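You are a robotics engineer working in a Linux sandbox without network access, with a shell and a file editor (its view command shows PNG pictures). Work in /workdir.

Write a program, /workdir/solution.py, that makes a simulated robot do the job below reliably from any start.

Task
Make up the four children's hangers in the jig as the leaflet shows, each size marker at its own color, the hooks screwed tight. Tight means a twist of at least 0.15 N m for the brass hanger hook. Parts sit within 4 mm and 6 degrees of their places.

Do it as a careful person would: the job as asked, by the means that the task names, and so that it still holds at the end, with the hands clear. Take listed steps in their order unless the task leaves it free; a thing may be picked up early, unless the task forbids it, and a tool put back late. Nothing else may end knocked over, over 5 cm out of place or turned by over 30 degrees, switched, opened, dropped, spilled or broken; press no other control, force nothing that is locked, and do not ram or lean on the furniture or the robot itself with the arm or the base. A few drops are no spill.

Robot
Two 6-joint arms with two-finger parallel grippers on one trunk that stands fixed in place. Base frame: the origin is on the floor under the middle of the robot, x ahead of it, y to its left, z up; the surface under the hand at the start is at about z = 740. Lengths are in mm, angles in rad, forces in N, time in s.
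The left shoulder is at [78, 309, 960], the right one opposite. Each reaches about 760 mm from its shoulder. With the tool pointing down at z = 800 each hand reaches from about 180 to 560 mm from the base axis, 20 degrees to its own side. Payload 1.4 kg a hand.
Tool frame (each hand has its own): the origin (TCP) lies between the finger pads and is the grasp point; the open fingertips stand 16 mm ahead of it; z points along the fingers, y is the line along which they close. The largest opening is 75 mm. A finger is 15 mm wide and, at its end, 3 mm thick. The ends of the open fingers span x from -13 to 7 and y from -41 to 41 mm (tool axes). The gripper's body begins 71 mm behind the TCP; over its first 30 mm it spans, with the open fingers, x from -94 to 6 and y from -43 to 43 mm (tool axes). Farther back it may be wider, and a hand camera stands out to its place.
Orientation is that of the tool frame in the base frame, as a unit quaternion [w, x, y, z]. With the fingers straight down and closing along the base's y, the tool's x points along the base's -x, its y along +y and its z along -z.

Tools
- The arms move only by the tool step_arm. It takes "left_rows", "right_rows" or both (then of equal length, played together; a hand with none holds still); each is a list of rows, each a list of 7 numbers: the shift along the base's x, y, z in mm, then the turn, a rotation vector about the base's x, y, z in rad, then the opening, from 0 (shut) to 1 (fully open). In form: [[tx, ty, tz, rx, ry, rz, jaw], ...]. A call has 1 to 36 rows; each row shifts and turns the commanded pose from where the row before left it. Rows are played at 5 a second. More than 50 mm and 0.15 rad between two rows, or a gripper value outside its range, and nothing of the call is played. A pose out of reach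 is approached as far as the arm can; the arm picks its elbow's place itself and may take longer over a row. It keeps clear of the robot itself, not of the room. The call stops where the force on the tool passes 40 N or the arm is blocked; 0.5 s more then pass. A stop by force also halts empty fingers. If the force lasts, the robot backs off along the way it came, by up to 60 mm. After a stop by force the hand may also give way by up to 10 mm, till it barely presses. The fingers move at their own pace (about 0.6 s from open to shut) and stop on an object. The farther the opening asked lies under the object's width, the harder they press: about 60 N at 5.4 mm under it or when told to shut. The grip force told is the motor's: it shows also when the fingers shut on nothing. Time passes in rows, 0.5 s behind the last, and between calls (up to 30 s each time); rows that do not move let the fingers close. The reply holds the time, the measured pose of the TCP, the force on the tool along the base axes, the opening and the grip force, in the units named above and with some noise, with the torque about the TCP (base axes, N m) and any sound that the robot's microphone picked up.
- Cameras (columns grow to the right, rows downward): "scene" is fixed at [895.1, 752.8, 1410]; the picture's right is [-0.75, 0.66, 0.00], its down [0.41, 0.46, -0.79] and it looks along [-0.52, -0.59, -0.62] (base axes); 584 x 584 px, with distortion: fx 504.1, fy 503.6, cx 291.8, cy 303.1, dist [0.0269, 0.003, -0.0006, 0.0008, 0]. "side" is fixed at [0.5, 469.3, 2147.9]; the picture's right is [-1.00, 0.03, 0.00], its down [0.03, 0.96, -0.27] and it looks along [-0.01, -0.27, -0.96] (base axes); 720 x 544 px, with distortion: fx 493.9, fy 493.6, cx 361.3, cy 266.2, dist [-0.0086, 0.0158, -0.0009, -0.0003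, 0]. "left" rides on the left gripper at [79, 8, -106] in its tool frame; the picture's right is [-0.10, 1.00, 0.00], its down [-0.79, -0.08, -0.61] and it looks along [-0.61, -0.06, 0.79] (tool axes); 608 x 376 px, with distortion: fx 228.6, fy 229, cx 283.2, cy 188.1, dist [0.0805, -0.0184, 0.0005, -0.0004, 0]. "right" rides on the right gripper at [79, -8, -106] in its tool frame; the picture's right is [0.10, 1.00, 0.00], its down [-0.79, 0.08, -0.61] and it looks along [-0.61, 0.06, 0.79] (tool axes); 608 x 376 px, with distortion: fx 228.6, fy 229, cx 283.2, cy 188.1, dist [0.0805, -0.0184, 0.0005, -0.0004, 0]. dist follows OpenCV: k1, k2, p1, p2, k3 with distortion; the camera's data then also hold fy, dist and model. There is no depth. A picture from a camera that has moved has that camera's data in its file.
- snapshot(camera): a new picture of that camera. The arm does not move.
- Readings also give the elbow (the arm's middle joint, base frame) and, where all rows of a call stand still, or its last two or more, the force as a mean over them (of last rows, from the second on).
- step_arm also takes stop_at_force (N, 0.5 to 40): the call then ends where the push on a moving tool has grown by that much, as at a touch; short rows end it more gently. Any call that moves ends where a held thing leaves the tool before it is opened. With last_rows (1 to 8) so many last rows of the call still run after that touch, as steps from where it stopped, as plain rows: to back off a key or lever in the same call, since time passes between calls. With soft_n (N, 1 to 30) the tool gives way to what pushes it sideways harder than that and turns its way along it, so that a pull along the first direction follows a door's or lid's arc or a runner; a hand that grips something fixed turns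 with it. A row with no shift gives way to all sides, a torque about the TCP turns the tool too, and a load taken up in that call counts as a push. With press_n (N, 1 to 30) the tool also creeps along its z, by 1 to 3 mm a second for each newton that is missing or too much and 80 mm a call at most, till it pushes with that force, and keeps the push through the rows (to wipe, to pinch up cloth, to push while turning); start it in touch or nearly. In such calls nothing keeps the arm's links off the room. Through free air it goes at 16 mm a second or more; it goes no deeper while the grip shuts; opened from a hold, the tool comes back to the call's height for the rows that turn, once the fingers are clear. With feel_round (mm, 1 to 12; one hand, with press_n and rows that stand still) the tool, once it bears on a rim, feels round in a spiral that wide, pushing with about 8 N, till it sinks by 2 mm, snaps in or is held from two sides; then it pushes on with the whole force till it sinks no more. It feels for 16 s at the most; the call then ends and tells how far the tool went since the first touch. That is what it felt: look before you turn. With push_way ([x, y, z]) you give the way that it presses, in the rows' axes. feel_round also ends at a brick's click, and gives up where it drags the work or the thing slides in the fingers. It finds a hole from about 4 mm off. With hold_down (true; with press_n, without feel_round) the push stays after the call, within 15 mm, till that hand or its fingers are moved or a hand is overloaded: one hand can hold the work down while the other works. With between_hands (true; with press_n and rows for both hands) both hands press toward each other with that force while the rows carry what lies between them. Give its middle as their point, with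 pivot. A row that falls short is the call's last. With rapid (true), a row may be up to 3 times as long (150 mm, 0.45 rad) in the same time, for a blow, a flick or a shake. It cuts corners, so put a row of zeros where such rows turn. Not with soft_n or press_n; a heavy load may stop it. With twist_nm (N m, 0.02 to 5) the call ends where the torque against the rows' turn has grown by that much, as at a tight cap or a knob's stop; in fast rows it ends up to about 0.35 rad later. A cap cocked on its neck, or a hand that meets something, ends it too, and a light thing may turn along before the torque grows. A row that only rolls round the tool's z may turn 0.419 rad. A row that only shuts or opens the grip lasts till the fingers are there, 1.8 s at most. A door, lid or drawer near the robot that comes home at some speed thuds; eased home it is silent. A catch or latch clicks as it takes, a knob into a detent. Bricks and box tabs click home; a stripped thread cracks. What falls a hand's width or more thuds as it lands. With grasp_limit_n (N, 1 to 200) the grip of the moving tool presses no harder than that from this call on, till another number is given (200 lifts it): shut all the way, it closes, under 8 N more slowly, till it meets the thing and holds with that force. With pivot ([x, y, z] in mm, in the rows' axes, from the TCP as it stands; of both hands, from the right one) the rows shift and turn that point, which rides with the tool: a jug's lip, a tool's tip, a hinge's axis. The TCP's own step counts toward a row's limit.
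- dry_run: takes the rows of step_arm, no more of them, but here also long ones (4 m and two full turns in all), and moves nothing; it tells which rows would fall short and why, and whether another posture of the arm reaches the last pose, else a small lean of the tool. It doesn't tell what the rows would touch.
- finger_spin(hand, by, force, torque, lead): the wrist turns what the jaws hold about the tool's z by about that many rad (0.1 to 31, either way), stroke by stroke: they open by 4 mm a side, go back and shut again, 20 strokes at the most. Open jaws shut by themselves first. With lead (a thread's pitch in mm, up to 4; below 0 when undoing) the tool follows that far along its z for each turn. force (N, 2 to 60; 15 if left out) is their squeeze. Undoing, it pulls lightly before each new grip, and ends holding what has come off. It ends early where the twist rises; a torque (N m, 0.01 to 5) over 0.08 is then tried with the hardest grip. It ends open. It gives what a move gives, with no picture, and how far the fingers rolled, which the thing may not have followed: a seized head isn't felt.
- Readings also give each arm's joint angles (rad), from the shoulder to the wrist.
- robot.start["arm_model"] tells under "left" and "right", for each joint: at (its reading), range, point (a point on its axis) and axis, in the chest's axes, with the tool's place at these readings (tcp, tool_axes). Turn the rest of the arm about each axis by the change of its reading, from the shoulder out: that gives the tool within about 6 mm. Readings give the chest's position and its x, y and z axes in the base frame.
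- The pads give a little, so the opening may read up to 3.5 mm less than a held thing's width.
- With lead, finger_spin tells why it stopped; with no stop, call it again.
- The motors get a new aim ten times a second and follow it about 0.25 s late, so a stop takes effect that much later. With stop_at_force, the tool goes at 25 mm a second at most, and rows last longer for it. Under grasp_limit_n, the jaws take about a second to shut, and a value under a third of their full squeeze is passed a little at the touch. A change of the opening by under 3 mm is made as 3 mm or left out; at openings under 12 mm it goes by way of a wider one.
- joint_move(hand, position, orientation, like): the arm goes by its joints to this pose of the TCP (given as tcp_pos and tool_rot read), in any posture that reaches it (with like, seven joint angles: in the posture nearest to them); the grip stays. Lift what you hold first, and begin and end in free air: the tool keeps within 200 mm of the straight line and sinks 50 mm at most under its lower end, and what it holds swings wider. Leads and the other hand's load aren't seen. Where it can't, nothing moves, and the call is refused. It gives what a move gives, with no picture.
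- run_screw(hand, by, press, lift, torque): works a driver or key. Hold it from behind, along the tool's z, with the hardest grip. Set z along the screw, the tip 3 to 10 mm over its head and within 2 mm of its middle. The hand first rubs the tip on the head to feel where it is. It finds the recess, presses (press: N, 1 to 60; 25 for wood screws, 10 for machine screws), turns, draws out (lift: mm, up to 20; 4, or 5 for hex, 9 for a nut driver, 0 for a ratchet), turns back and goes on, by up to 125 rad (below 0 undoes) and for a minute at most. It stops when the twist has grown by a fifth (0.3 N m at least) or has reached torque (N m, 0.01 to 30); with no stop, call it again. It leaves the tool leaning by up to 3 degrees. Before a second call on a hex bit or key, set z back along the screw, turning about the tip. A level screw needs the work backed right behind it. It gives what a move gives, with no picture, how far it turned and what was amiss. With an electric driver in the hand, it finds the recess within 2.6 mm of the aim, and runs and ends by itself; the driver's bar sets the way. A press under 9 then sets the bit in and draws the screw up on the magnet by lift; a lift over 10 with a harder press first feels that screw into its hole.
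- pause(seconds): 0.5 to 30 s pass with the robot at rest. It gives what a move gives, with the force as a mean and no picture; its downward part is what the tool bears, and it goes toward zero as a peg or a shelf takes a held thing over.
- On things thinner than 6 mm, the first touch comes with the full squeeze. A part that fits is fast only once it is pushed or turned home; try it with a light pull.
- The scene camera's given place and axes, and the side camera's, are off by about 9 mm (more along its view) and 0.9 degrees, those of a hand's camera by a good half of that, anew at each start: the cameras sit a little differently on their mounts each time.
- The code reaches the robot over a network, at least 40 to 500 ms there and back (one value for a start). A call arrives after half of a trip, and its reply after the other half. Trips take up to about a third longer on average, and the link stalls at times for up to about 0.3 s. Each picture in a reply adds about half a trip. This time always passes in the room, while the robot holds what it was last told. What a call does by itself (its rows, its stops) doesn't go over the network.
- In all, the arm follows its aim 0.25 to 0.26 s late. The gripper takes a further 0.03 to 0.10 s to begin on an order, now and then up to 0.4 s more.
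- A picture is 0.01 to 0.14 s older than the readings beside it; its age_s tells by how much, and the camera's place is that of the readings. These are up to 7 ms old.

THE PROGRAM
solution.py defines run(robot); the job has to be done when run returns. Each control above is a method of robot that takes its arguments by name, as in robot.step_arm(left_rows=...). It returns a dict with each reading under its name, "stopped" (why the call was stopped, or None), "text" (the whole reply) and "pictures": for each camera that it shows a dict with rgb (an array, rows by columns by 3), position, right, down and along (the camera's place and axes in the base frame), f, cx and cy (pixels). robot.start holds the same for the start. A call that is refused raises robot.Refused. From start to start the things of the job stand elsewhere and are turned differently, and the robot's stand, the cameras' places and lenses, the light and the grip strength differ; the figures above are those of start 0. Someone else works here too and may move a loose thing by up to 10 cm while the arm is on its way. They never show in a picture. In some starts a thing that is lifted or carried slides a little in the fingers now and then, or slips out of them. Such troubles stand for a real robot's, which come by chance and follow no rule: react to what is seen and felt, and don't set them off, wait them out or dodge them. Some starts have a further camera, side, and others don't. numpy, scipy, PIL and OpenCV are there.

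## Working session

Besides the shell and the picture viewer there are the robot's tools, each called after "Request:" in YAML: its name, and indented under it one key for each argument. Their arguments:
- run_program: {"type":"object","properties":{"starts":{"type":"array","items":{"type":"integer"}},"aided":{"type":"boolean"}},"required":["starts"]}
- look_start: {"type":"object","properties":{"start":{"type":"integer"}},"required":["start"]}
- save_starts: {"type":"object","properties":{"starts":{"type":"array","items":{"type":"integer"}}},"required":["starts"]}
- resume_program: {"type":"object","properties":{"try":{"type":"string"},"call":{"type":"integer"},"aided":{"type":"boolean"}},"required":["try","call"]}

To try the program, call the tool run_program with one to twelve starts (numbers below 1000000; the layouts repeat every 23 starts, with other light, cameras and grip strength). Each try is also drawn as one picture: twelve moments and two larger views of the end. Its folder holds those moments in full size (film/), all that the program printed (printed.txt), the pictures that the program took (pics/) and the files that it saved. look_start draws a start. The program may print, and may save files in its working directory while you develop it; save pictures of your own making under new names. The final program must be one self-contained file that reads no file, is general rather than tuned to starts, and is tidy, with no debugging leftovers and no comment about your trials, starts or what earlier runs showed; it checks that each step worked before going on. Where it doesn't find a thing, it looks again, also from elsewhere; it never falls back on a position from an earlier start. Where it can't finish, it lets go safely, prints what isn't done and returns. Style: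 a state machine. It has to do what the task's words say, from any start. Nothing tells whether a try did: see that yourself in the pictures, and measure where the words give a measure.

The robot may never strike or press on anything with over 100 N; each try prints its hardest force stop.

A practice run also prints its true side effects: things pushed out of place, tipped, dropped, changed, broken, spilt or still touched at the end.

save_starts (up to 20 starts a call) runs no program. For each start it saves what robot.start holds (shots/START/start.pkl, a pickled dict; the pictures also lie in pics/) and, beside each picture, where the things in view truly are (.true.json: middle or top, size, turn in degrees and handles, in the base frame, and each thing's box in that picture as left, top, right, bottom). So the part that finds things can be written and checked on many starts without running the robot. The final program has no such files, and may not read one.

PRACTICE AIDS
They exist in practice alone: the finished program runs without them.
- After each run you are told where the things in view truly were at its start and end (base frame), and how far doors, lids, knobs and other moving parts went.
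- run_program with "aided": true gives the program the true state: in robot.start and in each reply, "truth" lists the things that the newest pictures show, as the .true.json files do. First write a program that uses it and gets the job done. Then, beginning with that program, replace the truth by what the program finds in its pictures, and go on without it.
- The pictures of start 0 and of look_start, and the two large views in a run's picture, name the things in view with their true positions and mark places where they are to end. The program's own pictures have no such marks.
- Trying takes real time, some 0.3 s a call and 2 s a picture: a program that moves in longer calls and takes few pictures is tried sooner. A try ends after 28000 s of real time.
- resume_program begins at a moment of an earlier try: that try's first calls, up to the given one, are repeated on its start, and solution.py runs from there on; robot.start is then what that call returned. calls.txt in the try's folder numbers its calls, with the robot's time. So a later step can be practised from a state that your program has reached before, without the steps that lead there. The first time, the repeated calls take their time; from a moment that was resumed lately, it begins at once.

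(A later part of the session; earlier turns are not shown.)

```bash
cd /workdir && sed -n 392,575p runs/039_start169/trace.txt | cut -c1-210
```

```text
 699 == hook 3 1
 699 STATE examine 1083 cpu 80
 704   stock hook 0.55 [519.6 -24.8 749.3] [-0.2 -0.3 0.2] 91
 704   stock hook 0.39 [479.7 -95. 753.5] [-0.2 0.5 -0. ] 95
 704   found hook 0.42 [479.9 -95.1 751.8] 93
 704 STATE fetch 1097 cpu 81
 704 pick right hook [519.5 -25.1 749.5] 91 1.40 [ 0.3 0.1 -0.9] 27.00
 707   again hook 0.62 [ 0.2 0. -0.1] {jig:0.50 rack:1.00 mat:0.85}
 715   grasp hook [-0.3 0.6 -0.9] 13.00 [-2.9 -1.9 0. ]
 717   load hook 13.00 ((0.72 [ 0.5 0.3 1.4 -1.2 0.4 0. ]) (0.81 [ 0.4 0.4 1.3 -1.8 0.1 0. ]) (0.80 [ 0.4 0.5 1.3 -2. -0. 0. ])) 3
 717    merits (0.75 0.75 0.75)
 717 set down hook [393.6 -10.2 765.6] [ 0.3 0.2 -0.9] 90
 719   load hook 13.00 ((0.83 [-0.2 0.5 -0.1 -0.6 -0.4 -0.4]) (0.86 [-0.2 0.7 -0.2 -1.1 -0.5 -0.5]) (0.86 [-0.3 0.8 -0.2 -1.2 -0.6 -0.5])) 3
 719    merits (0.90 0.84 0.84)
 727 STATE choose 1129 cpu 83
 727 == hook 3 2
 727 STATE examine 1129 cpu 83
 731   stock hook 0.57 [376.6 -29.4 755.4] [-0.5 0.2 -2.2] 93
 731 STATE fetch 1136 cpu 84
 731 pick right hook [376.1 -29.2 753.2] 93 0.00 [ 0. 0. -1.] 27.00
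 733   again hook 0.57 [-0.4 0.2 -0.3] {jig:0.56 mat:0.82}
 742   grasp hook [ 1.4 -0.2 0.5] 13.00 [0.6 1.3 1. ]
 744   load hook 13.00 ((0.80 [ 0. 0.1 -0.5 0.1 -0.9 -0.3]) (0.81 [ 0. 0.1 -0.6 0.5 -1. -0.3]) (0.80 [ 0.1 0.1 -1.3 0.6 -1.9 -0.2])) 3
 744    merits (0.86 0.78 0.75)
 744 set down hook [397. -6.9 766.6] [ 0. 0. -1.] 93
 746   load hook 13.00 ((0.83 [ 0. -0. -0.3 -0.1 -0.3 0. ]) (0.84 [ 0. -0. -0.5 -0.2 -0.5 0. ]) (0.84 [ 0.1 -0. -0.7 -0.4 -0.8 -0. ])) 3
 746    merits (0.90 0.82 0.81)
 756 STATE choose 1167 cpu 87
 756 == hook 3 3
 756 STATE examine 1167 cpu 87
 766   stock hook 0.87 [626.1 26.4 744.5] [ 0.4 -0.1 -0. ] 95
 766 STATE fetch 1181 cpu 88
 766 pick right hook [626.5 26.3 744.5] 95 11.40 [ 0.6 0.3 -0.7] 19.00
 769   again hook 0.92 [ 0.7 0.2 -0.1] {jig:0.78 rack:0.98}
 779   grasp hook [-1.1 -2. -1.1] 2.40 [ 1.5 -0.1 5.9]
 780 set down hook [ 315.1 -130.9 754.5] [ 0.6 -0.3 -0.7] 95
 789 STATE choose 1216 cpu 89
 789 == hook 3 4
 789 STATE examine 1216 cpu 89
 793   stock hook 0.02 [ 296.3 -159.8 748.2] [-0.1 0.2 1.7] 98
 793   found hook 0.89 [ 288.4 -152.9 744.4] 94
 793 STATE choose 1226 cpu 90
 793 == hook 3 5
 793 STATE examine 1226 cpu 90
 797   stock hook 0.89 [ 288.5 -152.9 744.4] [-0. -0.1 0.3] 95
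 797 STATE fetch 1232 cpu 90
 797 pick right hook [ 288.4 -153. 744.6] 95 0.00 [-0.1 -0. -1. ] 27.00
 800   again hook 0.88 [-0.1 -0.4 -0. ] {jig:0.50 mat:0.97}
 806   grasp hook [ 0.2 -1. -0.3] 13.00 [0.6 0.4 0.1]
 808   load hook 13.00 ((0.86 [-1.3 0. 0.1 -0.1 -0.5 0.2]) (0.93 [-0.7 0.6 -0.8 -0. -0.1 1.7]) (0.96 [ 0.1 0. -1.9 0.1 -1. 0.2])) 3
 808    merits (0.90 0.90 0.88)
 808 set down hook [ 269.5 -176.7 758.5] [-0.1 -0. -1. ] 95
 810   load hook 13.00 ((0.86 [ 0.1 -0.1 0.3 -0. -0.6 0.1]) (0.89 [ 0.6 0.4 -0.5 -0. -0.1 1.3]) (0.97 [ 1.7 -0. -2.4 0.1 -0. 0.2])) 3
 810    merits (0.92 0.84 0.83)
 816 STATE choose 1257 cpu 92
 816 == hook 3 6
 816 STATE examine 1257 cpu 92
 820   stock hook 0.90 [ 295.5 -160. 745.8] [-0.1 -0.3 -1. ] 95
 820 STATE fetch 1264 cpu 93
 820 pick right hook [ 295.3 -160.3 744.8] 95 0.00 [-0.1 -0. -1. ] 27.00
 822   again hook 0.79 [-0.2 -0.4 -0.1] {jig:0.72 mat:1.00}
 831   grasp hook [-1. -0.2 -0.4] 13.00 [-1.8 -0.5 0.9]
 833   load hook 13.00 ((0.85 [ 0.2 -0.2 0.3 -0. -0.6 0. ]) (0.89 [ 0.7 0.3 -0.5 0. -0.1 1.2]) (0.95 [ 1.7 -0.1 -2. 0.1 -0.6 0.1])) 3
 833    merits (0.91 0.84 0.81)
 833 set down hook [ 269.6 -176.1 758.6] [-0.1 -0. -1. ] 95
 835   load hook 13.00 ((0.86 [ 0. 0. 0.2 -0. -0.4 0.1]) (0.89 [ 0.4 0.5 -0.5 0. -0. 1.2]) (0.94 [ 1.5 0.1 -2.3 0.1 0.4 0.4])) 3
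 835    merits (0.93 0.84 0.83)
 842 STATE choose 1291 cpu 95
 842 == hook 3 7
 842 STATE examine 1291 cpu 95
 846   stock hook 0.84 [ 296.6 -160.5 745.5] [-0.5 0.6 -1. ] 95
 846 STATE fetch 1299 cpu 96
 846 pick right hook [ 296.1 -159.9 744.5] 95 0.00 [-0.1 -0. -1. ] 27.00
 848   again hook 0.74 [-0.2 -0.5 -0. ] {jig:0.71 mat:1.00}
 853   grasp hook [-0.2 -0.4 0.3] 13.00 [ 0.2 -1.1 0.7]
 855   load hook 13.00 ((0.71 [-1.3 -0.1 0.1 -0.1 -0.6 0.1]) (0.88 [-0.7 0.6 -1. -0.1 -0.2 1.7]) (0.91 [ 0.7 -0.1 -3. 0. -0.9 0.1])) 3
 855    merits (0.75 0.85 0.77)
 855 set down hook [ 269.5 -176.3 758. ] [-0.1 -0. -1. ] 95
 857   load hook 13.00 ((0.84 [ 0. -0. 0.1 -0. -0.2 0. ]) (0.85 [ 0.4 0. -0.5 -0. -0.1 0.2]) (0.86 [ 1.4 -0.3 -2.2 0.1 0.3 -0.4])) 3
 857    merits (0.92 0.82 0.75)
 865 STATE choose 1323 cpu 98
 865 == hook 3 8
 865 STATE examine 1323 cpu 98
 869   stock hook 0.79 [ 296.3 -160.1 745.2] [-0.7 1.5 -0.7] 95
 869 STATE fetch 1331 cpu 99
 869 pick right hook [ 295.6 -158.6 744.6] 95 0.00 [-0.1 -0. -1. ] 27.00
 871   again hook 0.78 [-0.3 -0.2 -0. ] {jig:0.72 mat:1.00}
 875   grasp hook [ 0.2 -0.3 0.6] 13.00 [-0.6 0.2 1.2]
 877   load hook 13.00 ((0.81 [-1.4 -0.1 0.1 -0. -0.5 0.1]) (0.88 [-0.8 0.4 -0.9 -0.1 -0.1 1.4]) (0.95 [ 0.4 -0.2 -2.8 0.1 -0.3 0. ])) 3
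 877    merits (0.86 0.86 0.84)
 877 set down hook [ 270.2 -176.9 758.4] [-0.1 -0. -1. ] 95
 879   load hook 13.00 ((0.88 [ 0. 0. -0.1 -0. -0. 0.1]) (0.91 [ 0.4 0.2 -0.6 0. 0.1 0.3]) (0.94 [ 1.4 -0.1 -2.4 0.1 0.8 -0.2])) 3
 879    merits (0.95 0.87 0.83)
 885 STATE choose 1352 cpu 100
 885 == hook 3 9
 885 STATE examine 1352 cpu 100
 889   stock hook 0.47 [ 523.5 -140.8 753.7] [ 0.1 0.1 -0.6] 96
 889   stock hook 0.57 [479.9 -95. 751.8] [0.1 0.1 1. ] 94
 889 STATE fetch 1362 cpu 101
 889 pick right hook [ 523.6 -140.7 753.1] 96 0.70 [ 0.3 -0.1 -1. ] 27.00
 891   again hook 0.47 [-0.4 0.6 0.2] {mat:0.83}
 894   grasp hook [-0.5 0. 0.1] 13.00 [ 0.2 -0.5 0.5]
 896   load hook 13.00 ((0.73 [-0. 0.3 0.8 0.2 0.6 0. ]) (0.73 [-0. 0.3 0.9 0.4 0.6 -0.1]) (0.72 [ 0. 0.3 1.2 0.2 0.9 -0. ])) 3
 896    merits (0.79 0.71 0.69)
 896 set down hook [ 410.2 -109.6 766.8] [ 0.3 0.1 -1. ] 96
 898   load hook 13.00 ((0.74 [-0.2 0.5 0.1 -0.5 -0.2 -0.4]) (0.76 [-0.2 0.7 0.2 -1. -0.2 -0.5]) (0.78 [-0.2 0.7 0.2 -0.9 -0.2 -0.5])) 3
 898    merits (0.81 0.74 0.75)
 907 STATE choose 1386 cpu 104
 907 == hook 3 10
 907 STATE examine 1386 cpu 104
 911   stock hook 0.46 [ 385.7 -119.4 752.4] [-0.3 -0. -0.6] 96
 911   stock hook 0.61 [376.3 -30.1 753. ] [-0.1 -0.8 -0.1] 94
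 911 STATE fetch 1394 cpu 104
 911 pick right hook [ 385.4 -119.4 751.8] 96 0.00 [ 0.1 0. -1. ] 27.00
 913   again hook 0.49 [-0. -0.1 0. ] {jig:0.62 mat:0.86}
 921   grasp hook [-0. -0.3 0.3] 13.00 [1.7 0.2 1.5]
 923   load hook 13.00 ((0.49 [-0.1 0.3 -1.1 -0.1 -1.2 -0.3]) (0.50 [-0.1 0.6 -1.5 -1.2 -1.3 -0.6]) (0.50 [-0.1 0.5 -2.1 -1.9 -2. -0.7])) 11
 923    merits (0.55 0.47 0.46 0.24 0.33 0.22 0.08 0.40 0.34 0.53 0.43)
 923 set down hook [ 412.9 -108.5 766. ] [ 0.1 0. -1. ] 96
 925   load hook 13.00 ((0.53 [ 0. 0.1 -0.9 -0.1 -1.1 -0.1]) (0.53 [ 0. 0.2 -1. -0.8 -1.1 -0.3]) (0.51 [-0.1 0.2 -1.1 -1.2 -1.3 -0.3])) 3
 925    merits (0.59 0.50 0.49)
 933 STATE choose 1421 cpu 107
 933 == hook 3 11
 933 STATE examine 1421 cpu 107
 937   stock hook 0.53 [ 386.6 -120.1 753. ] [ 0. -0. -1.5] 96
 937   stock hook 0.63 [376.1 -31. 752.9] [-0.1 -0.3 -0. ] 94
 937 STATE fetch 1429 cpu 108
 937 pick right hook [ 386.6 -120.1 751.5] 96 0.00 [ 0.1 0. -1. ] 27.00
 939   again hook 0.43 [ 0.4 0.1 -0.1] {jig:0.57 mat:0.85}
 948   grasp hook [ 0.8 -0.6 0.4] 13.00 [-1.2 0. -0.3]
 950   load hook 13.00 ((0.70 [0. 0.1 0.8 0. 1.5 0.3]) (0.68 [0. 0.1 0.8 0.4 1.5 0.2]) (0.58 [0.1 0.2 0.3 0.9 0.6 0.2])) 3
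 950    merits (0.75 0.65 0.57)
 950 set down hook [ 413.1 -108.8 767.7] [ 0.1 0.1 -1. ] 96
 952   load hook 13.00 ((0.67 [-0. 0.1 0.3 0. 0.6 -0. ]) (0.69 [-0. 0.1 0.1 0.2 0.4 -0.1]) (0.69 [-0. 0.3 -1.2 -0.1 -1.1 -0.3])) 3
 952    merits (0.74 0.68 0.67)
 959 STATE choose 1457 cpu 110
 959 == hook 3 12
 959 STATE examine 1457 cpu 110
 963   stock hook 0.42 [ 385.7 -120.1 752.4] [-0.4 -0.2 -0. ] 96
 963   stock hook 0.49 [376. -31.3 752.9] [ 0.1 0.3 -0.3] 94
 963 STATE fetch 1464 cpu 111
 963 pick right hook [376.1 -31. 752.6] 94 0.00 [ 0. 0.1 -1. ] 27.00
 965   again hook 0.60 [ 0.3 -0.1 -0. ] {jig:0.59 mat:0.68}
 971   grasp hook [0.5 0.1 0.1] 13.00 [0.6 0.3 1.4]
 973   load hook 13.00 ((0.78 [-0.4 0. -0. 0.1 0.1 -0.2]) (0.80 [-0.4 0.2 -0.6 0.3 -0.5 -0.4]) (0.78 [-0.3 0.2 -0.9 -0. -0.8 -0.4])) 3
 973    merits (0.85 0.79 0.76)
 973 set down hook [395.9 -8.3 766.6] [ 0. 0.1 -1. ] 94
 975   load hook 13.00 ((0.81 [-0. 0.1 -0.6 0.1 -0.5 -0.1]) (0.80 [-0. 0.2 -0.7 0.3 -0.6 -0.2]) (0.79 [-0. 0.2 -0.8 0.2 -0.8 -0.2])) 3
 975    merits (0.87 0.78 0.77)
 984 STATE choose 1490 cpu 113
 984 == hook 3 13
 984 STATE examine 1490 cpu 113
 988   stock hook 0.43 [ 385.3 -120.3 752.4] [ 0.1 -0.1 -0. ] 96
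 988   stock hook 0.58 [376.1 -30.9 752.5] [-0. -0.1 0.3] 94
 988 STATE fetch 1498 cpu 114
 988 pick right hook [376.1 -31. 752.7] 94 0.00 [ 0. 0.1 -1. ] 27.00
 990   again hook 0.49 [-0. 0.3 -0. ] {jig:0.59 mat:0.81}
 996   grasp hook [ 0.5 -0.3 2.3] 13.00 [1.1 1.8 2.2]
 998   load hook 13.00 ((0.79 [ 0.2 0.1 0.1 0.3 -0.6 -0.5]) (0.79 [ 0.2 0.1 0.2 1. -0.6 -0.4]) (0.77 [ 0.3 0.1 0.2 0.9 -0.9 -0.4])) 3
 998    merits (0.85 0.77 0.74)
 998 set down hook [397.3 -8.8 769. ] [ 0. 0.1 -1. ] 94
1000   load hook 13.00 ((0.79 [ 0. -0. 0.1 0.2 0. 0. ]) (0.80 [ 0. -0. 0.2 0.8 0. 0.1]) (0.79 [ 0. -0. 0.1 1. -0. 0.1])) 3
1000    merits (0.87 0.79 0.78)
1010 STATE choose 1526 cpu 117
1010 == hook 3 14
1010 STATE examine 1526 cpu 117
1014   stock hook 0.57 [375.7 -29.8 753.1] [-0.3 -0.5 -0.2] 94
1014 STATE fetch 1533 cpu 117
1014 pick right hook [375.4 -30.3 752.9] 94 1.50 [ 0.2 0.2 -1. ] 27.00
1016   again hook 0.54 [-0.2 0.2 -0.1] {jig:0.57 mat:0.82}
1024   grasp hook [ 0.2 0.2 -0. ] 13.00 [-0.1 0.2 0.3]
1026   load hook 13.00 ((0.78 [-0.1 0.1 0.2 -0.3 -0.6 -0.2]) (0.78 [-0.1 0. 0.7 -0.5 -0.3 -0.2]) (0.77 [-0.1 0.1 0.4 -0.6 -0.6 -0.2])) 3
1026    merits (0.83 0.74 0.73)
1026 set down hook [395. -10.3 767.9] [ 0.2 0.2 -1. ] 94
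1028   load hook 13.00 ((0.77 [-0.1 0.1 -0.3 -0.1 -0.5 -0.1]) (0.78 [-0.1 0.2 -0.3 -0.3 -0.5 -0.1]) (0.78 [-0.1 0.2 -0.3 -0.4 -0.6 -0.1])) 3
1028    merits (0.84 0.77 0.77)
1037 STATE choose 1562 cpu 120
1037 STATE choose 1562 cpu 120
1037 == hook 2 1
1037 STATE examine 1562 cpu 120
1041   stock hook 0.55 [479.9 -94.9 752.8] [0. 0.1 0.2] 95
1041 STATE fetch 1570 cpu 121
1041 pick right hook [480. -94.8 753. ] 95 0.00 [-0.1 -0. -1. ] 27.00
1043   again hook 0.58 [-1. 0.3 0.1] {jig:0.69 mat:0.87}
```

```bash
cd /workdir && cat src/i_grips.py
```

```text
# ======================================================================================
# Ways to take hold of a part, and places to bring it to
# ======================================================================================

SQUEEZE = {"body": 50.0, "hook": 55.0, "ring": 45.0, **dict.fromkeys(COLOURS, 35.0)}
# A hook is tight after whole turns and this much more; started so far short, it ends in line with its body.
TIGHTENING = 22 * DEG
HOOK_ON_ITS_SIDE = np.array([EZ, EX, EY]).T


class Grip:
    """The tool's pose in a part's frame, the opening to come with, and the width that the fingers will meet.

    A firm grip keeps the part as it was taken; one that is not firm is made with the fingertips on the ground."""

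    def __init__(self, local, opening, width, cost, firm=True):
        self.local, self.hold = local, inverse(local)
        self.opening, self.width, self.cost, self.firm = opening, width, cost, firm


def pad_at(point, axes, depth):
    """The tool's pose with this point between its pads, so far behind the fingertips."""
    return pose(point - axes @ (-0.5, 0, FINGERTIP - depth), axes)


def way_in(tool):
    """The direction, as upright as can be, along which open fingers pass what is between them."""
    return unit(EZ - tool[2, 1] * tool[:3, 1])


def face_grips():
    """A body by its faces, below the stud."""
    for flip, pitch, aside in itertools.product((0, math.pi), (0, 8, 16, 24, 32, 38), (0, 12)):
        local = pad_at(level(flip) * -aside + EZ * (BODY_TOP - 6), tool_axes(flip, pitch * DEG), 5.5)
        yield Grip(local, 28.0, BODY_WIDTH, pitch / 8 + aside / 6)


def shoulder_grips():
    """A body that lies flat, across one shoulder."""
    for face, side, flip, pitch in itertools.product((1, -1), (1, -1), (0, math.pi), (0, 15, 30)):
        along = unit((side, 0, -0.36))
        axes = np.array([along, np.cross(EY * face, along), EY * face]).T @ tool_axes(flip, pitch * DEG)
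        yield Grip(pad_at(np.array([side * 52, 0, 34.0]), axes, 3.5), 44.0, 28.0, pitch / 10)


def wing_grips():
    """A body by the faces of a wing, beyond the jig's walls."""
    for side, x, flip, pitch in itertools.product((1, -1), (68, 80, 92, 104, 116), (0, math.pi), (-20, -10, 0, 10, 20, 30, 38)):
        spot = np.array([side * x, 0.0, 57 - 0.4 * x])
        yield Grip(pad_at(spot, tool_axes(flip, pitch * DEG), 5.5), 30.0, BODY_WIDTH, abs(pitch) / 10 + x / 20)


def rim_grips(shape, pitches=(0, 10, 20, 28, 35)):
    """A disc from above, across its rim, with the fingertips near the lower face."""
    radius, half = shape.high[0], shape.high[2]
    for yaw, pitch, raised in itertools.product(np.arange(0, 360, 15) * DEG, pitches, (0, 2)):
        local = pad_at(EZ * (min(0.0, 6.0 - half) + raised), tool_axes(yaw, pitch * DEG), 3.3 + 0.02 * pitch)
        for spare in (16, 9):
            yield Grip(local, 2 * radius + spare, 2 * radius, pitch / 10 + raised + (16 - spare) / 5)


def barrel_grips(kind):
    """A disc on its rim or upside down; the more the tool comes from its top, the better it can be stood up. A ring has two tops."""
    width, pitches = 2 * SHAPES[kind].high[0], (54, 62, 76, 90, 104, 118, 126, 136, 146, 158)
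    for side, yaw, pitch in itertools.product((1, -1), np.arange(0, 360, 15) * DEG, pitches):
        from_top = min(pitch, 180 - pitch) if kind == "ring" else pitch
        if from_top >= 54:
            yield Grip(pad_at(np.zeros(3), tool_axes(yaw, side * pitch * DEG), 5), width + 12, width, (from_top - 54) / 5)


def loop_grips(pitches):
    """A hook from its far end, with the top of the loop flat between the pads."""
    for flip, pitch in itertools.product((0, math.pi), pitches):
        yield Grip(pad_at(loop_point(math.pi / 2), tool_axes(flip, pitch * DEG), 14), 26.0, WIRE, pitch / 6)


def nut_grips():
    """A hook that lies flat, by its nut."""
    for face, flip, pitch, lean in itertools.product((0, math.pi), (0, math.pi), range(-20, 41, 10), (0, -9, 9, -17, 17)):
        axes = turn(EZ * face) @ HOOK_ON_ITS_SIDE @ turn(EX * lean * DEG) @ tool_axes(flip, pitch * DEG)
        for depth, spare in itertools.product((5.5, 4, 2.7), (13, 8)):
            cost = abs(pitch) / 14 + abs(lean) / 8 + (5.5 - depth) / 2 + (13 - spare) / 5
            yield Grip(pad_at(EZ * NUT_HEIGHT / 2, axes, depth), 2 * NUT_RADIUS + spare, 2 * NUT_RADIUS, cost)


def wire_grips(frame, ground):
    """A hook that lies flat, by the wire of its loop."""
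    for angle, flip, pitch in itertools.product(np.arange(-10, 220, 15) * DEG, (0, math.pi), (0, 15, 28, 36, 42)):
        point, ahead = apply(frame, [loop_point(angle), loop_point(angle + 0.1)])
        tool = pad_at(point, tool_axes(heading(ahead - point) + flip, pitch * DEG), 1)
        tool[2, 3] += ground(point) + 0.5 - lowest(hand_solids("left", tool, 0)[:2])
        if point[2] - ground(point) < 12:
            yield Grip(inverse(frame) @ tool, 19.0, WIRE, 8 + pitch / 14 + abs(angle - 3) / 2, firm=False)


def upright(part):
    return tilt_of(part.pose) < (6 if part.kind in DISCS else 20) * DEG


def mounting_grips(kind):
    """Discs and hooks are held steeply: a leaning hand skids when it presses on the stud, and drags the hanger along."""
    return list(face_grips() if kind == "body" else loop_grips((8, 15)) if kind == "hook" else rim_grips(SHAPES[kind], (0, 10, 20)))


def offering_grips(kind):
    """Grips that leave a mounting grip free for the other hand."""
    return list(shoulder_grips() if kind == "body" else nut_grips() if kind == "hook" else [])


def carrying_grips(world, part):
    if part.kind in DISCS:
        return list(rim_grips(part.shape) if tilt_of(part.pose) < 50 * DEG else barrel_grips(part.kind))
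    if part.kind == "hook":
        return list(loop_grips((0, 8, 15, 22, 30, 36))) + list(nut_grips()) + list(wire_grips(part.pose, world.ground))
    return offering_grips(part.kind)


def strain(arm, tool):
    """A cost for a pose that is awkward for the arm; infinite where it is out of reach."""
    joints = backward(arm.hand, tool)
    if joint_room(joints) < arm.margin or arm.room(tool) < arm.margin:
        return np.inf
    return 0.35 * abs(joints[5]) + 0.1 / (arm.room(tool) + 0.02)


def cheapest(options, extra):
    """Of (cost, option) pairs, the option whose cost plus extra(option) is the least; None if all are infinite."""
    best = np.inf, None
    for cost, option in sorted(options, key=lambda pair: pair[0]):
        if cost >= best[0]:
            break
        best = min(best, (cost + extra(option), option), key=lambda pair: pair[0])
    return best[1]


def crowding(arm, tool, opening, obstacles, width=None, heights=(0, 12, HOVER)):
    """A cost for how little room the hand has when it comes in to this pose."""
    poses = [shifted(tool, way_in(tool) * height) for height in heights]
    fingers = [] if width is None else hand_solids(arm.hand, tool, (opening + width) / 2)[:2]
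    if arm.room(poses[-1]) < arm.margin or arm.world.headroom(hand_solids(arm.hand, tool, opening) + fingers) < 0.3:
        return np.inf
    free = gap(fingers, obstacles, 5.0) + 1
    for at in poses:
        free = gap(arm_solids(arm.hand, at, opening), obstacles, free) if free > 0.5 else free
    return 0.12 * (6.0 - free) ** 2 if free > 0.5 else np.inf


def can_slide(world, part, shift):
    """Whether a part can be slid so far over the ground, and stays well on the table."""
    obstacles, shares = world.solids([part]), np.linspace(0, 1, 8)
    rooms = [gap([(part.shape, shifted(part.pose, shift * share + EZ * 2))], obstacles, 1.0) for share in shares]
    heights = world.ground(part.at + np.outer(shares, shift), part.shape.high[0] - 3)
    return min(rooms) >= max(-2.0, min(rooms[0], 0.5)) and (heights <= heights[0]).all() and part.at[0] + shift[0] > world.edge + 25


def is_covered(world, part, shift):
    """Whether a part, shifted so, lies under a hanger and would take that along if it were lifted."""
    bodies = [other.solid for other in world.standing() if other.kind == "body"]
    lifted = [(part.shape, shifted(part.pose, shift + EZ * height)) for height in range(8, 72, 8)]
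    return part.kind != "body" and part.at[2] < TABLE + 60 and gap(lifted, bodies, 3.0) < 3


def ways_out(world, part):
    """Level shifts after which a part can be lifted, the shortest first."""
    if not is_covered(world, part, np.zeros(3)):
        return [np.zeros(3)]
    shifts = [level(angle * DEG) * length for length in (12, 25, 40, 60, 85) for angle in range(0, 360, 15)]
    return [shift for shift in shifts if not is_covered(world, part, shift) and can_slide(world, part, shift)]


def way_out(arm, part, grip, shifts):
    """The first of these shifts that the hand can make with the part, or None."""
    obstacles, tool = arm.world.solids([part]), shifted(part.pose @ grip.local, EZ * 2)
    for shift in shifts:
        if not shift.any() or (crowding(arm, shifted(tool, shift), grip.width, obstacles) < np.inf and all(
                gap(arm_solids(arm.hand, shifted(tool, shift * share), grip.width), obstacles, 1.0) > 0.5 for share in (0.25, 0.5, 0.75))):
            return shift
    return None


def whims(part, count):
    """Chance costs that let other choices have their turn after a miss."""
    return np.random.default_rng(part.trials).random(count) * min(part.trials, 3)


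def best_grip(arm, part, grips, usable=lambda grip: True, frame=None):
    """The cheapest grip that the arm can reach with room round the fingers, or None."""
    obstacles = arm.world.keep_out + arm.world.solids([part])
    frame, shifts = (part.pose, ways_out(arm.world, part)) if frame is None else (frame, [np.zeros(3)])

    def extra(grip):
        cost = crowding(arm, frame @ grip.local, grip.opening, obstacles, grip.width)
        return cost if cost < np.inf and way_out(arm, part, grip, shifts) is not None and usable(grip) else np.inf

    downward = [(grip, whim) for grip, whim in zip(grips, whims(part, len(grips))) if frame[2, :3] @ grip.local[:3, 2] < -0.6]
    return cheapest([(grip.cost + whim + strain(arm, frame @ grip.local), grip) for grip, whim in downward], extra)


def slot_poses(world, slot):
    return [world.fixture("jig") @ flat_pose(SLOTS[slot], 0, JIG_PLATE, side * math.pi / 2) for side in (1, -1)]


def mounting_pose(arm, kind, hold, slot):
    """The tool's pose with a body seated in its slot, or another part just touching the stud; None if there is none."""
    world = arm.world
    obstacles = world.solids(world.stack(slot))
    if kind == "body":
        frames = slot_poses(world, slot)
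        tips = lowest(hand_solids(arm.hand, frames[0] @ inverse(hold), BODY_WIDTH))
        frames = [shifted(frame, EZ * np.clip(TABLE + JIG_TOP + 2.5 - tips, 0, 15)) for frame in frames]
    else:
        yaws = np.array([0, math.pi]) + TIGHTENING if kind == "hook" else np.arange(0, 360, 15) * DEG
        frames = [world.stack(slot)[0].pose @ flat_pose(0, 0, STUD_TOP - SHAPES[kind].low[2], yaw) for yaw in yaws]

    def extra(tool):
        if kind == "hook":
            poses = [turned_about(tool, apply(tool, hold[:3, 3]), turn(-EZ * angle * DEG)) for angle in (0, 25, 50)]
            return max(strain(arm, at) + crowding(arm, at, 30.0, obstacles, heights=(0, 15)) for at in poses)
        return crowding(arm, tool, 2 * SHAPES[kind].high[1] + 12, obstacles, heights=(0, 50) if kind == "body" else (-28, 0, 30))

    tools = [frame @ inverse(hold) for frame in frames]
    return cheapest([(strain(arm, tool), tool) for tool in tools], extra)


def free_spots(world, part, standing):
    """Level places between the arms where the part has room, the best first.

    The left hand has to be able to take a standing part there, the right hand one that lies."""
    small = part.kind in DISCS or part.kind == "hook" and standing
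    spots = np.array([(x, y, TABLE) for x in np.arange(world.edge + 45, 540, 10) for y in np.arange(-200, 260, 10)])
    radius = 22.0 if small else 46.0
    ground = world.ground(spots[:, None] + radius * np.array([level(k * math.pi / 6) for k in range(12)]))
    spots[:, 2] = ground.max(1)
    things = np.vstack([apply(frame, shape.points) for shape, frame in world.solids([part])])
    room = cKDTree(things[things[:, 2] > world.ground(things, 1.0) + 1, :2]).query(spots[:, :2])[0] - radius
    reach = np.max([np.linalg.norm((spots - arm_base(hand))[:, :2], axis=1) for hand in HANDS], 0)
    costs = np.maximum(reach - 400, 0) / 25 + np.maximum(45 - room, 0) / 10 + np.maximum(world.edge + 90 - spots[:, 0], 0) / 25
    chosen = []
    for k in np.argsort(costs):
        if np.ptp(ground[k]) == 0 and spots[k, 2] < TABLE + JIG_PLATE and room[k] > 3 and len(chosen) < 12:
            chosen += [spots[k]] if all(norm(spots[k] - other) > 30 for other in chosen) else []
    if not small:
        return [spot for spot in chosen if norm((spot - arm_base("right"))[:2]) < 520] or chosen
    left, grips = world.arms["left"], mounting_grips(part.kind)
    frames = [flat_pose(*spot - EZ * part.shape.low[2], left.bearing(spot)) for spot in chosen]
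    return [spot for spot, frame in zip(chosen, frames) if best_grip(left, part, grips, frame=frame)] or chosen


def resting_axes(part, hold):
    """Costs and tool axes for putting a part down: upright, nearly so that it tips upright, or as it lay.

    A marker that is held from its foot is laid on its rim."""
    axis = tool_axes(0) @ hold[:3, 2]
    righting = turn_vector(turn_between(-axis if part.kind == "ring" and axis[2] < 0 else axis, EZ))
    if part.kind in COLOURS and norm(righting) > 100 * DEG:
        shortfalls = (90, 100, 110)
    elif part.kind in DISCS:
        shortfalls = (0, 10, 18, 26) if norm(righting) > 36 * DEG else (0,)
    else:
        shortfalls = (0,) if part.kind == "hook" and norm(righting) < 50 * DEG else ()
    options = [(short % 90 / 4, turn(righting - unit(righting) * short * DEG) @ tool_axes(0)) for short in shortfalls]
    return options + [(20.0, part.pose[:3, :3] @ hold[:3, :3].T)]


def awkwardness(world, kind, frame):
    """A cost for a part that is put down turned so that it is hard to take up again."""
    if kind == "body":
        return 6 * abs(frame[1, 0]) + max(0.0, world.edge + 120 - frame[0, 3]) / 10
    if 60 * DEG < tilt_of(frame) < 120 * DEG:
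        swing = heading(frame[:3, 2]) - world.arms["right"].bearing(frame[:3, 3])
        return 3 + 3 * math.cos(swing) if kind in COLOURS else 3 * abs(math.sin(swing))
    return 3 * abs(frame[:3, 1] @ level(world.arms["left"].bearing(frame[:3, 3]))) if kind == "hook" else 0.0


def resting_pose(arm, part, hold, opening, spots):
    """The tool's pose for putting a part down at one of these spots, or None."""
    obstacles, options = arm.world.keep_out + arm.world.solids([part]), []
    for cost, axes in resting_axes(part, hold):
        frame = pose(rotation=axes) @ hold
        floor = min(lowest([(part.shape, frame)]) - 0.5, lowest(hand_solids(arm.hand, pose(rotation=axes), opening)[:2]))
        local = pose(-np.r_[apply(frame, part.shape.middle)[:2], floor], axes)
        for spot, rank in zip(spots, 0.5 * np.arange(len(spots)) + whims(part, len(spots))):
            for tool in (flat_pose(*spot, yaw) @ local for yaw in np.arange(0, 360, 20) * DEG):
                options.append((cost + rank + awkwardness(arm.world, part.kind, tool @ hold) + strain(arm, tool), tool))

    def extra(tool):
        if gap([(part.shape, tool @ hold)], obstacles, 4.0) < (0 if part.kind == "body" else 4):
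            return np.inf
        return crowding(arm, shifted(tool, EZ), opening, obstacles)

    return cheapest(options, extra)


def rack_pose(arm):
    """The tool's pose for putting a held body back into the rack, or None."""
    world = arm.world
    frames = [world.fixture("rack") @ flat_pose(0, y, PLATE + 1, flip) for y in RACK_SLOTS for flip in (0, math.pi)]
    tools = [frame @ inverse(arm.hold) for frame in frames if gap([(SHAPES["body"], frame)], world.solids(["rack"])) > 8]
    return cheapest([(strain(arm, tool), tool) for tool in tools], lambda tool: crowding(arm, tool, 25.0, world.solids()))


def meeting(giver, taker, kind, hold, slot):
    """Where the giver holds a part out, and the grip with which the taker then takes it; None if they cannot."""
    world, random, best = giver.world, np.random.default_rng(0), (-np.inf, None)
    own = hand_solids(giver.hand, inverse(hold), 45.0)
    grips = [grip for grip in mounting_grips(kind) if grip.cost < 2.1 and gap(own, hand_solids(taker.hand, grip.local, grip.opening)) > 8]
    grips = [grip for grip in grips if mounting_pose(taker, kind, grip.hold, slot) is not None]
    for _ in range(2500 * bool(grips)):
        place = random.uniform((world.edge + 70, -70, 830), (460, 70, 960))
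        tool = pose(place, tool_axes(*random.uniform((-1.3, -0.8, -0.8), (2.8, 1.2, 0.8))))
        grip = grips[random.integers(len(grips))]
        other = tool @ hold @ grip.local
        rooms = [joint_room(backward(arm.hand, at)) for arm, at in ((giver, tool), (taker, other), (taker, other @ pose(-EZ * HOVER)))]
        merit = min(0.45, *rooms) - tool[2, 3] / 700 - 0.25 * max(tool[2, 2], other[2, 2])
        if min(rooms) > 0.2 and merit > best[0]:
            giving, taking = arm_solids(giver.hand, tool, 45.0), arm_solids(taker.hand, other, grip.opening)
            solids = giving + taking + [(SHAPES[kind], tool @ hold)]
            if min(world.headroom(solids), gap(solids, world.solids(), 25.0)) >= 25 and gap(giving, taking) > 8:
                best = merit, (tool, grip)
    return best[1]
```

```bash
cd /workdir && cat src/k_jig.py; sed -n 1,47p runs/039_start169/trace.txt | cut -c1-200; grep -n "jig at" runs/039_start192/trace.txt | cut -c1-200
```

```text
# ======================================================================================
# Sliding the jig to where the left hand can turn a hook over each slot, and back again
# ======================================================================================

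def distance_to_boxes(points, places, half):
    """For each place (x, y, yaw) of a rectangle, how near the nearest of the points is."""
    dx, dy = points[:, 0] - places[:, :1], points[:, 1] - places[:, 1:2]
    cos, sin = np.cos(places[:, 2:]), np.sin(places[:, 2:])
    return np.hypot(np.maximum(np.abs(dx * cos + dy * sin) - half[0], 0), np.maximum(np.abs(dy * cos - dx * sin) - half[1], 0)).min(1)


def better_jig_place(world):
    """A pose worth drawing the jig to; None if it stands well enough."""
    frame = world.fixture("jig")
    now = np.array([frame[0, 3], frame[1, 3], heading(frame[:3, 0])])
    things = np.vstack([apply(part.pose, part.shape.points[::len(part.shape.points) // 25 + 1]) for part in world.loose()])
    rims = np.vstack([world.footprint("rack"), world.footprint("mat"), things])

    def plate_room(places):
        return distance_to_boxes(rims, places, SHAPES["jig"].high)

    def drawback(places):
        studs = places[:, None, :2] + np.array(SLOTS)[:, None] * np.c_[np.cos(places[:, 2]), np.sin(places[:, 2])][:, None]
        reach = np.linalg.norm(studs - arm_base("left")[:2], axis=2)
        margin = places[:, 0] - world.edge
        overhang = np.abs(np.c_[np.cos(places[:, 2]), np.sin(places[:, 2])]) @ SHAPES["jig"].high[:2] - margin
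        faults = [(reach.max(1) - 412) / 7, (230 - reach.min(1)) / 10, (70 - margin) / 5, (overhang + 5) / 15,
                  (12 - plate_room(places)) / 5, (45 - distance_to_boxes(things, places, (105, 130))) / 16]
        return (np.maximum(faults, 0) ** 2).sum(0)

    def hindrance(place):
        """The way there has to be free, and a hand should be able to start the jig on its way back."""
        way = np.linspace(place, now, 16)
        if plate_room(way).min() < min(5.0, plate_room(now[None])[0] - 1):
            return np.inf
        frames = [flat_pose(x - 10, y, TABLE, yaw) for x, y, yaw in way[[0, 6]]]
        grips = itertools.product(world.arms.values(), wall_grips(True))
        return 0.0 if any(all(strain(arm, at @ local) < np.inf for at in frames) for arm, (_, local) in grips) else 15.0

    options, bearable = [], drawback(now[None])[0] - 5
    for swing in np.arange(-75, 76, 7.5) * DEG:
        places = np.array([(x, y, now[2] + swing) for x in np.arange(280, 500, 8) for y in np.arange(80, 340, 8)])
        costs = drawback(places) + np.linalg.norm(places[:, :2] - now[:2], axis=1) / 100 + abs(swing) / (30 * DEG)
        options += [pair for pair in zip(costs, places) if pair[0] < bearable]
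    best = cheapest(options, hindrance)
    trace("jig at", now / (1, 1, DEG), drawback(now[None]), "to", None if best is None else (best / (1, 1, DEG), drawback(best[None])), "edge", world.edge)
    return None if best is None else flat_pose(best[0], best[1], TABLE, best[2])


def ways_back(world):
    """Poses at or toward the jig's old place to which it can be slid with the hangers in it, the best first."""
    start, home = world.fixture("jig"), world.jig_home
    load = [(SHAPES["jig"], np.eye(4))] + [(part.shape, inverse(start) @ part.pose) for part in world.mounted()]
    others = [(SHAPES[name], world.fixture(name)) for name in ("rack", "mat")] + [part.solid for part in world.loose()]

    def room(place):
        return gap([(shape, place @ local) for shape, local in load], others, 8.0)

    shifts = [np.zeros(3)] + [level(angle * DEG) * length for length in (14, 28) for angle in range(0, 360, 45)]
    goals = [shifted(blend(start, home, share), shift) for share in (1, 0.8, 0.6, 0.4) for shift in shifts]
    for goal in sorted(goals, key=lambda goal: displacement(goal, home)):
        if displacement(goal, home) < displacement(start, home) - 0.3:
            if all(room(blend(start, goal, share)) > room(start) - 2 for share in np.linspace(1, 0, 12)):
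                yield goal


def displacement(frame, home):
    """How far a fixture is from its place; up to 1 is near enough."""
    length, angle = apart(frame, home)
    return max(length / 34, angle / (22 * DEG))


def wall_grips(loaded):
    """Costs and poses of the tool in the jig's frame, across a pair of walls: from their end if hangers are in it."""
    from_above, from_the_end = itertools.product((0, -20, 20), (0, 10, 20, 30)), ((-29, 60), (-35, 55), (-35, 60), (-41, 55), (-41, 60))
    for (y, pitch), x, side in itertools.product(from_the_end if loaded else from_above, SLOTS, (1, -1)):
        local = pad_at(np.array([x, side * y, JIG_TOP - (3 if loaded else 12)]), tool_axes(side * math.pi / 2, pitch * DEG), FINGERTIP)
        yield abs(x) / 40 + abs(y) / (5 if loaded else 40) + pitch / 10, local


def jig_grip(arm, goal):
    """The best grip with which the arm can slide the jig to this pose, or None."""
    world = arm.world
    start, hangers, others = world.fixture("jig"), [part.solid for part in world.mounted()], world.solids(["jig"] + world.mounted())
    places = [blend(start, goal, share) for share in np.linspace(0, 1, 5)]

    def extra(local):
        leaning = [hand_solids(arm.hand, start @ local @ pose(rotation=turn(EY * lean * DEG)), WALLS) for lean in (-5, 5)]
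        if any(gap(hand, hangers, 3.0) < 3 for hand in leaning):
            return np.inf
        return max(crowding(arm, start @ local, 42.0, hangers), *(crowding(arm, place @ local, 42.0, others) for place in places))

    grips = wall_grips(bool(hangers))
    return cheapest([(cost + max(strain(arm, place @ local) for place in places), local) for cost, local in grips], extra)


def drag_jig(arm, local, start, goal):
    """The arm is soft, so its aim has to lead; where the hand jams the jig onto the table, the aim is raised first."""
    length, angle = apart(start, goal)
    count = math.ceil(max(length / 14, angle / (4 * DEG)) * (4 if arm.world.mounted() else 1))
    step, bumps, lead = 1, 0, np.r_[0, 0, 2.0, 0, 0, 0]
    for _ in range(2 * count + 20):
        wanted = arm.as_read(blend(start, goal, min(1.0, step / count)) @ local)
        try:
            if arm.follow([pose(wanted[:3, 3] + lead[:3], turn(lead[3:]) @ wanted[:3, :3])], 6.0, rest=1):
                return
            pressure = arm.force[2]
        except Bump:
            pressure, bumps = 25.0, bumps + 1
        behind = np.r_[wanted[:3, 3] - arm.read[:3, 3], turn_vector(wanted[:3, :3] @ arm.read[:3, :3].T)]
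        trace("  drag", step, behind / [1, 1, 1, DEG, DEG, DEG], lead / [1, 1, 1, DEG, DEG, DEG], arm.force, arm.moment, arm.opening)
        if bumps > 2 or step > count + 8 or step >= count and norm(behind[:2]) < 6 and abs(behind[5]) < 3 * DEG:
            return
        presses = pressure > 1 and behind[2] > -8
        lead[2] += max(0.25 * (pressure - 1), 0.45 * behind[2]) if presses else 0.45 * behind[2]
        if pressure < 8 or not presses:
            step, lead = step + 1, lead + 0.45 * behind * (1, 1, 0, 1, 1, 1)
        lead *= np.repeat([90 / max(90, norm(lead[:3])), 0.7 / max(0.7, norm(lead[3:]))], 3)


def slide_jig(arm, local, goal):
    """Take the jig with this grip and slide it over the table."""
    world, start = arm.world, arm.world.fixture("jig")
    arm.make_way(start[:3, 3])
    arm.jaws(42.0)
    arm.travel(shifted(start @ local, EZ * 45))
    view = arm.observe()
    trace("slide", arm.hand, local[:3, 3], view.seen, show(start, world.fixture("jig")), show(start, goal))
    if view.seen.get("jig", 0) < 0.3:
        raise Setback("the jig is not where it was")
    descend(arm, world.fixture("jig") @ local, 34.0)
    arm.shut(70)
    if abs(arm.opening - WALLS) > 4:
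        raise Setback("the fingers missed the jig")
    world.jig_home = start if world.jig_home is None else world.jig_home
    drag_jig(arm, local, start, goal)
    arm.follow([arm.read], 15.0, rest=2)
    frame = arm.tool @ inverse(local)
    world.rig.place("jig", SHAPES["jig"], (frame[0, 3], frame[1, 3], heading(frame[:3, 0])), Rig.PLACE / 2)
    arm.jaws(42.0)
    back_off(arm, 45.0)
   0 STATE survey 0 cpu 1
  74   stock body 0.83 [511. 412.2 795. ] [-1.5 -0.4 0.3] 0
  74   stock body 0.91 [507.3 452. 795. ] [-1.9 -0.6 0.8] 0
  74   stock body 0.82 [503.6 491.8 795. ] [-1.4 -0.5 0.8] 0
  74   stock body 0.85 [499.8 531.7 795. ] [-2.3 -0.3 0.9] 0
  74   found ring 0.95 [365.3 -68.5 752.6] 0
  74   found ring 0.94 [334.5 -20.7 752.6] 0
  74   found ring 0.94 [ 394.4 -227.6 752.6] 0
  74   found ring 0.92 [ 356.6 -123.5 752.6] 0
  74   found pink 0.89 [ 429.1 -100. 756.1] 0
  74   found yellow 0.84 [413.2 61.1 748.8] 90
  74   found green 0.80 [ 479.1 -241.3 749.3] 89
  74   found blue 0.89 [432.1 -57.9 756.1] 0
  74   found hook 0.82 [625.5 26.3 744.5] 95
  74   found hook 0.71 [ 522.9 -141. 753.7] 94
  74   found hook 0.69 [519. -25. 749.3] 90
  74   found hook 0.58 [479.3 -94.9 753.3] 97
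  74 survey (pink yellow green blue) 251.00 ({jig:0.60 rack:0.95} {jig:0.49 rack:0.97} {jig:0.81 rack:0.86 mat:0.78} {jig:0.80 rack:0.90 mat:0.79} {jig:0.79 rack:1.00 mat:0.72} {mat:0.79})
  74 body [509. 412. 795.] 0 0.83 | body [505. 451. 795.] 0 0.91 | body [502. 491. 795.] 0 0.82 | body [497. 531. 795.] 0 0.85 | ring [365. -68. 753.] 0 0.95 | ring [334. -21. 753.] 0 0.94 | ring [ 39
  74 STATE place_jig 96 cpu 26
  74 jig at [416.2 215.8 10.7] [47.7] to ([376. 232. 3.2] [4.3]) edge 251.00
  77 slide left [-33. 0.5 50. ] {jig:0.69} [-0. 0. 0. 0. 0. -0.] [-36.5 23.4 0. 0. 0. -7.5]
  87   drag 1 [-8. 5.9 -0.4 1.2 1.4 -0.7] [0. 0. 2. 0. 0. 0.] [ 5.8 -3.6 -1.3] [0.2 0.9 0.3] 24.20
  88   drag 2 [-13.7 9.3 0.7 2.6 3.3 -0.8] [-3.6 2.7 1.8 0.5 0.6 -0.3] [ 6.6 -2.8 0.6] [-0. 0.6 0.3] 24.60
  89   drag 3 [-15. 10.4 1. 2.6 3.2 -0.2] [-9.8 6.9 2.1 1.7 2.2 -0.7] [ 9. -5.9 3.5] [0.1 0.8 0.4] 24.60
  90   drag 4 [-14. 9.7 1.2 2.2 3.1 0.4] [-16.5 11.6 2.7 2.9 3.6 -0.8] [10. -5.3 2.4] [-0.1 0.9 0.3] 24.60
  91   drag 5 [-12.8 7.8 1.4 2.3 2.7 0.6] [-22.8 15.9 3.3 3.9 5. -0.6] [ 7.3 -6.4 3.3] [-0.1 0.4 0.3] 24.60
  92   drag 6 [-10.9 6.9 2.2 2. 2.2 0.5] [-28.6 19.4 3.9 4.9 6.2 -0.3] [ 7.3 -6.7 4.6] [-0.2 0.4 0.3] 24.40
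  93   drag 7 [-8.3 4.7 2.4 1.2 1.8 0.5] [-33.5 22.6 4.9 5.8 7.2 -0.1] [ 6. -7.2 4.5] [-0.1 0.2 0.1] 24.40
  94   drag 8 [-4.6 2.1 2.2 0.5 1. 0.6] [-37.2 24.7 6. 6.4 8. 0.1] [ 7.8 -6.1 3.3] [-0.3 0.2 0.2] 24.20
  97 STATE place_jig 154 cpu 27
 103 seen jig ({jig:0.44 mat:0.84} {jig:0.78 rack:0.94 mat:0.67} {jig:0.83 rack:1.00 mat:0.81}) [-0.9 -0.2 0. 0. 0. -0.1]
 103 jig at [386. 224. 2.4] [9.5] to ([376. 232. 2.4] [4.2]) edge 251.00
 105 slide left [-33. 0.5 50. ] {jig:0.70} [-0. -0. 0. 0. 0. -0.] [-9.7 8.4 0. 0. 0. 0. ]
 113   drag 1 [-9. 6.8 0. 1.3 1.5 0.3] [0. 0. 2. 0. 0. 0.] [ 6.9 -4.5 -2.2] [0.4 1.1 0.2] 24.20
 114   drag 2 [-7.4 6.8 0.2 1.4 1.4 0.6] [-4. 3. 2. 0.6 0.7 0.1] [ 1.4 -2.1 0.4] [0.1 0.4 0.1] 24.20
 115   drag 3 [-7.1 5.8 0.1 1.5 1.6 0.5] [-7.4 6.1 2.1 1.2 1.3 0.4] [ 7.9 -4.7 -0.8] [0.2 1.1 0.1] 24.20
 116   drag 4 [-7. 5.5 0.2 1.5 1.5 0.5] [-10.5 8.7 2.2 1.9 2. 0.6] [ 4.9 -5.4 -2.6] [0.2 0.8 0.1] 24.20
 117   drag 5 [-6.6 5.1 0.3 1.2 1.2 0.5] [-13.7 11.2 2.3 2.6 2.7 0.8] [ 3.8 -4.2 2.3] [0. 0.5 0.1] 24.20
 118   drag 6 [-6.1 4.6 0.2 1.2 1.2 0.3] [-16.6 13.4 2.6 3.1 3.2 1.1] [ 8. -6.8 1.5] [0.1 0.9 0.1] 24.20
 119   drag 7 [-6.1 4.3 0.4 1.2 1.1 0.3] [-19.4 15.5 2.8 3.7 3.8 1.2] [ 6.7 -7.9 2.7] [0.1 0.7 0. ] 24.20
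 120   drag 8 [-5.7 4.2 0.6 1.2 1.1 0.3] [-22.1 17.4 3.2 4.2 4.3 1.3] [ 8.3 -5.7 3.3] [-0.2 0.8 0.1] 24.20
 121   drag 9 [-4.7 3.3 0.6 1.1 1.3 0.1] [-24.7 19.3 3.8 4.7 4.8 1.5] [ 9.6 -7.9 2. ] [-0.1 0.9 0.1] 24.20
 124 STATE place_jig 194 cpu 29
 130 seen jig ({jig:0.19 mat:0.90} {jig:0.79 rack:0.94 mat:0.70} {jig:0.82 rack:0.99 mat:0.84}) [-1.2 -0. 0. 0. 0. -0.3]
 130 jig at [382.9 224.4 1.6] [7.8] to None edge 251.00
 130 STATE choose 204 cpu 30
21:  72 jig at [416.6 216.4 10.8] [48.3] to ([376. 232. 3.3] [4.8]) edge 254.00
30:  97 jig at [380.2 225.7 2.2] [6.7] to None edge 254.00
```

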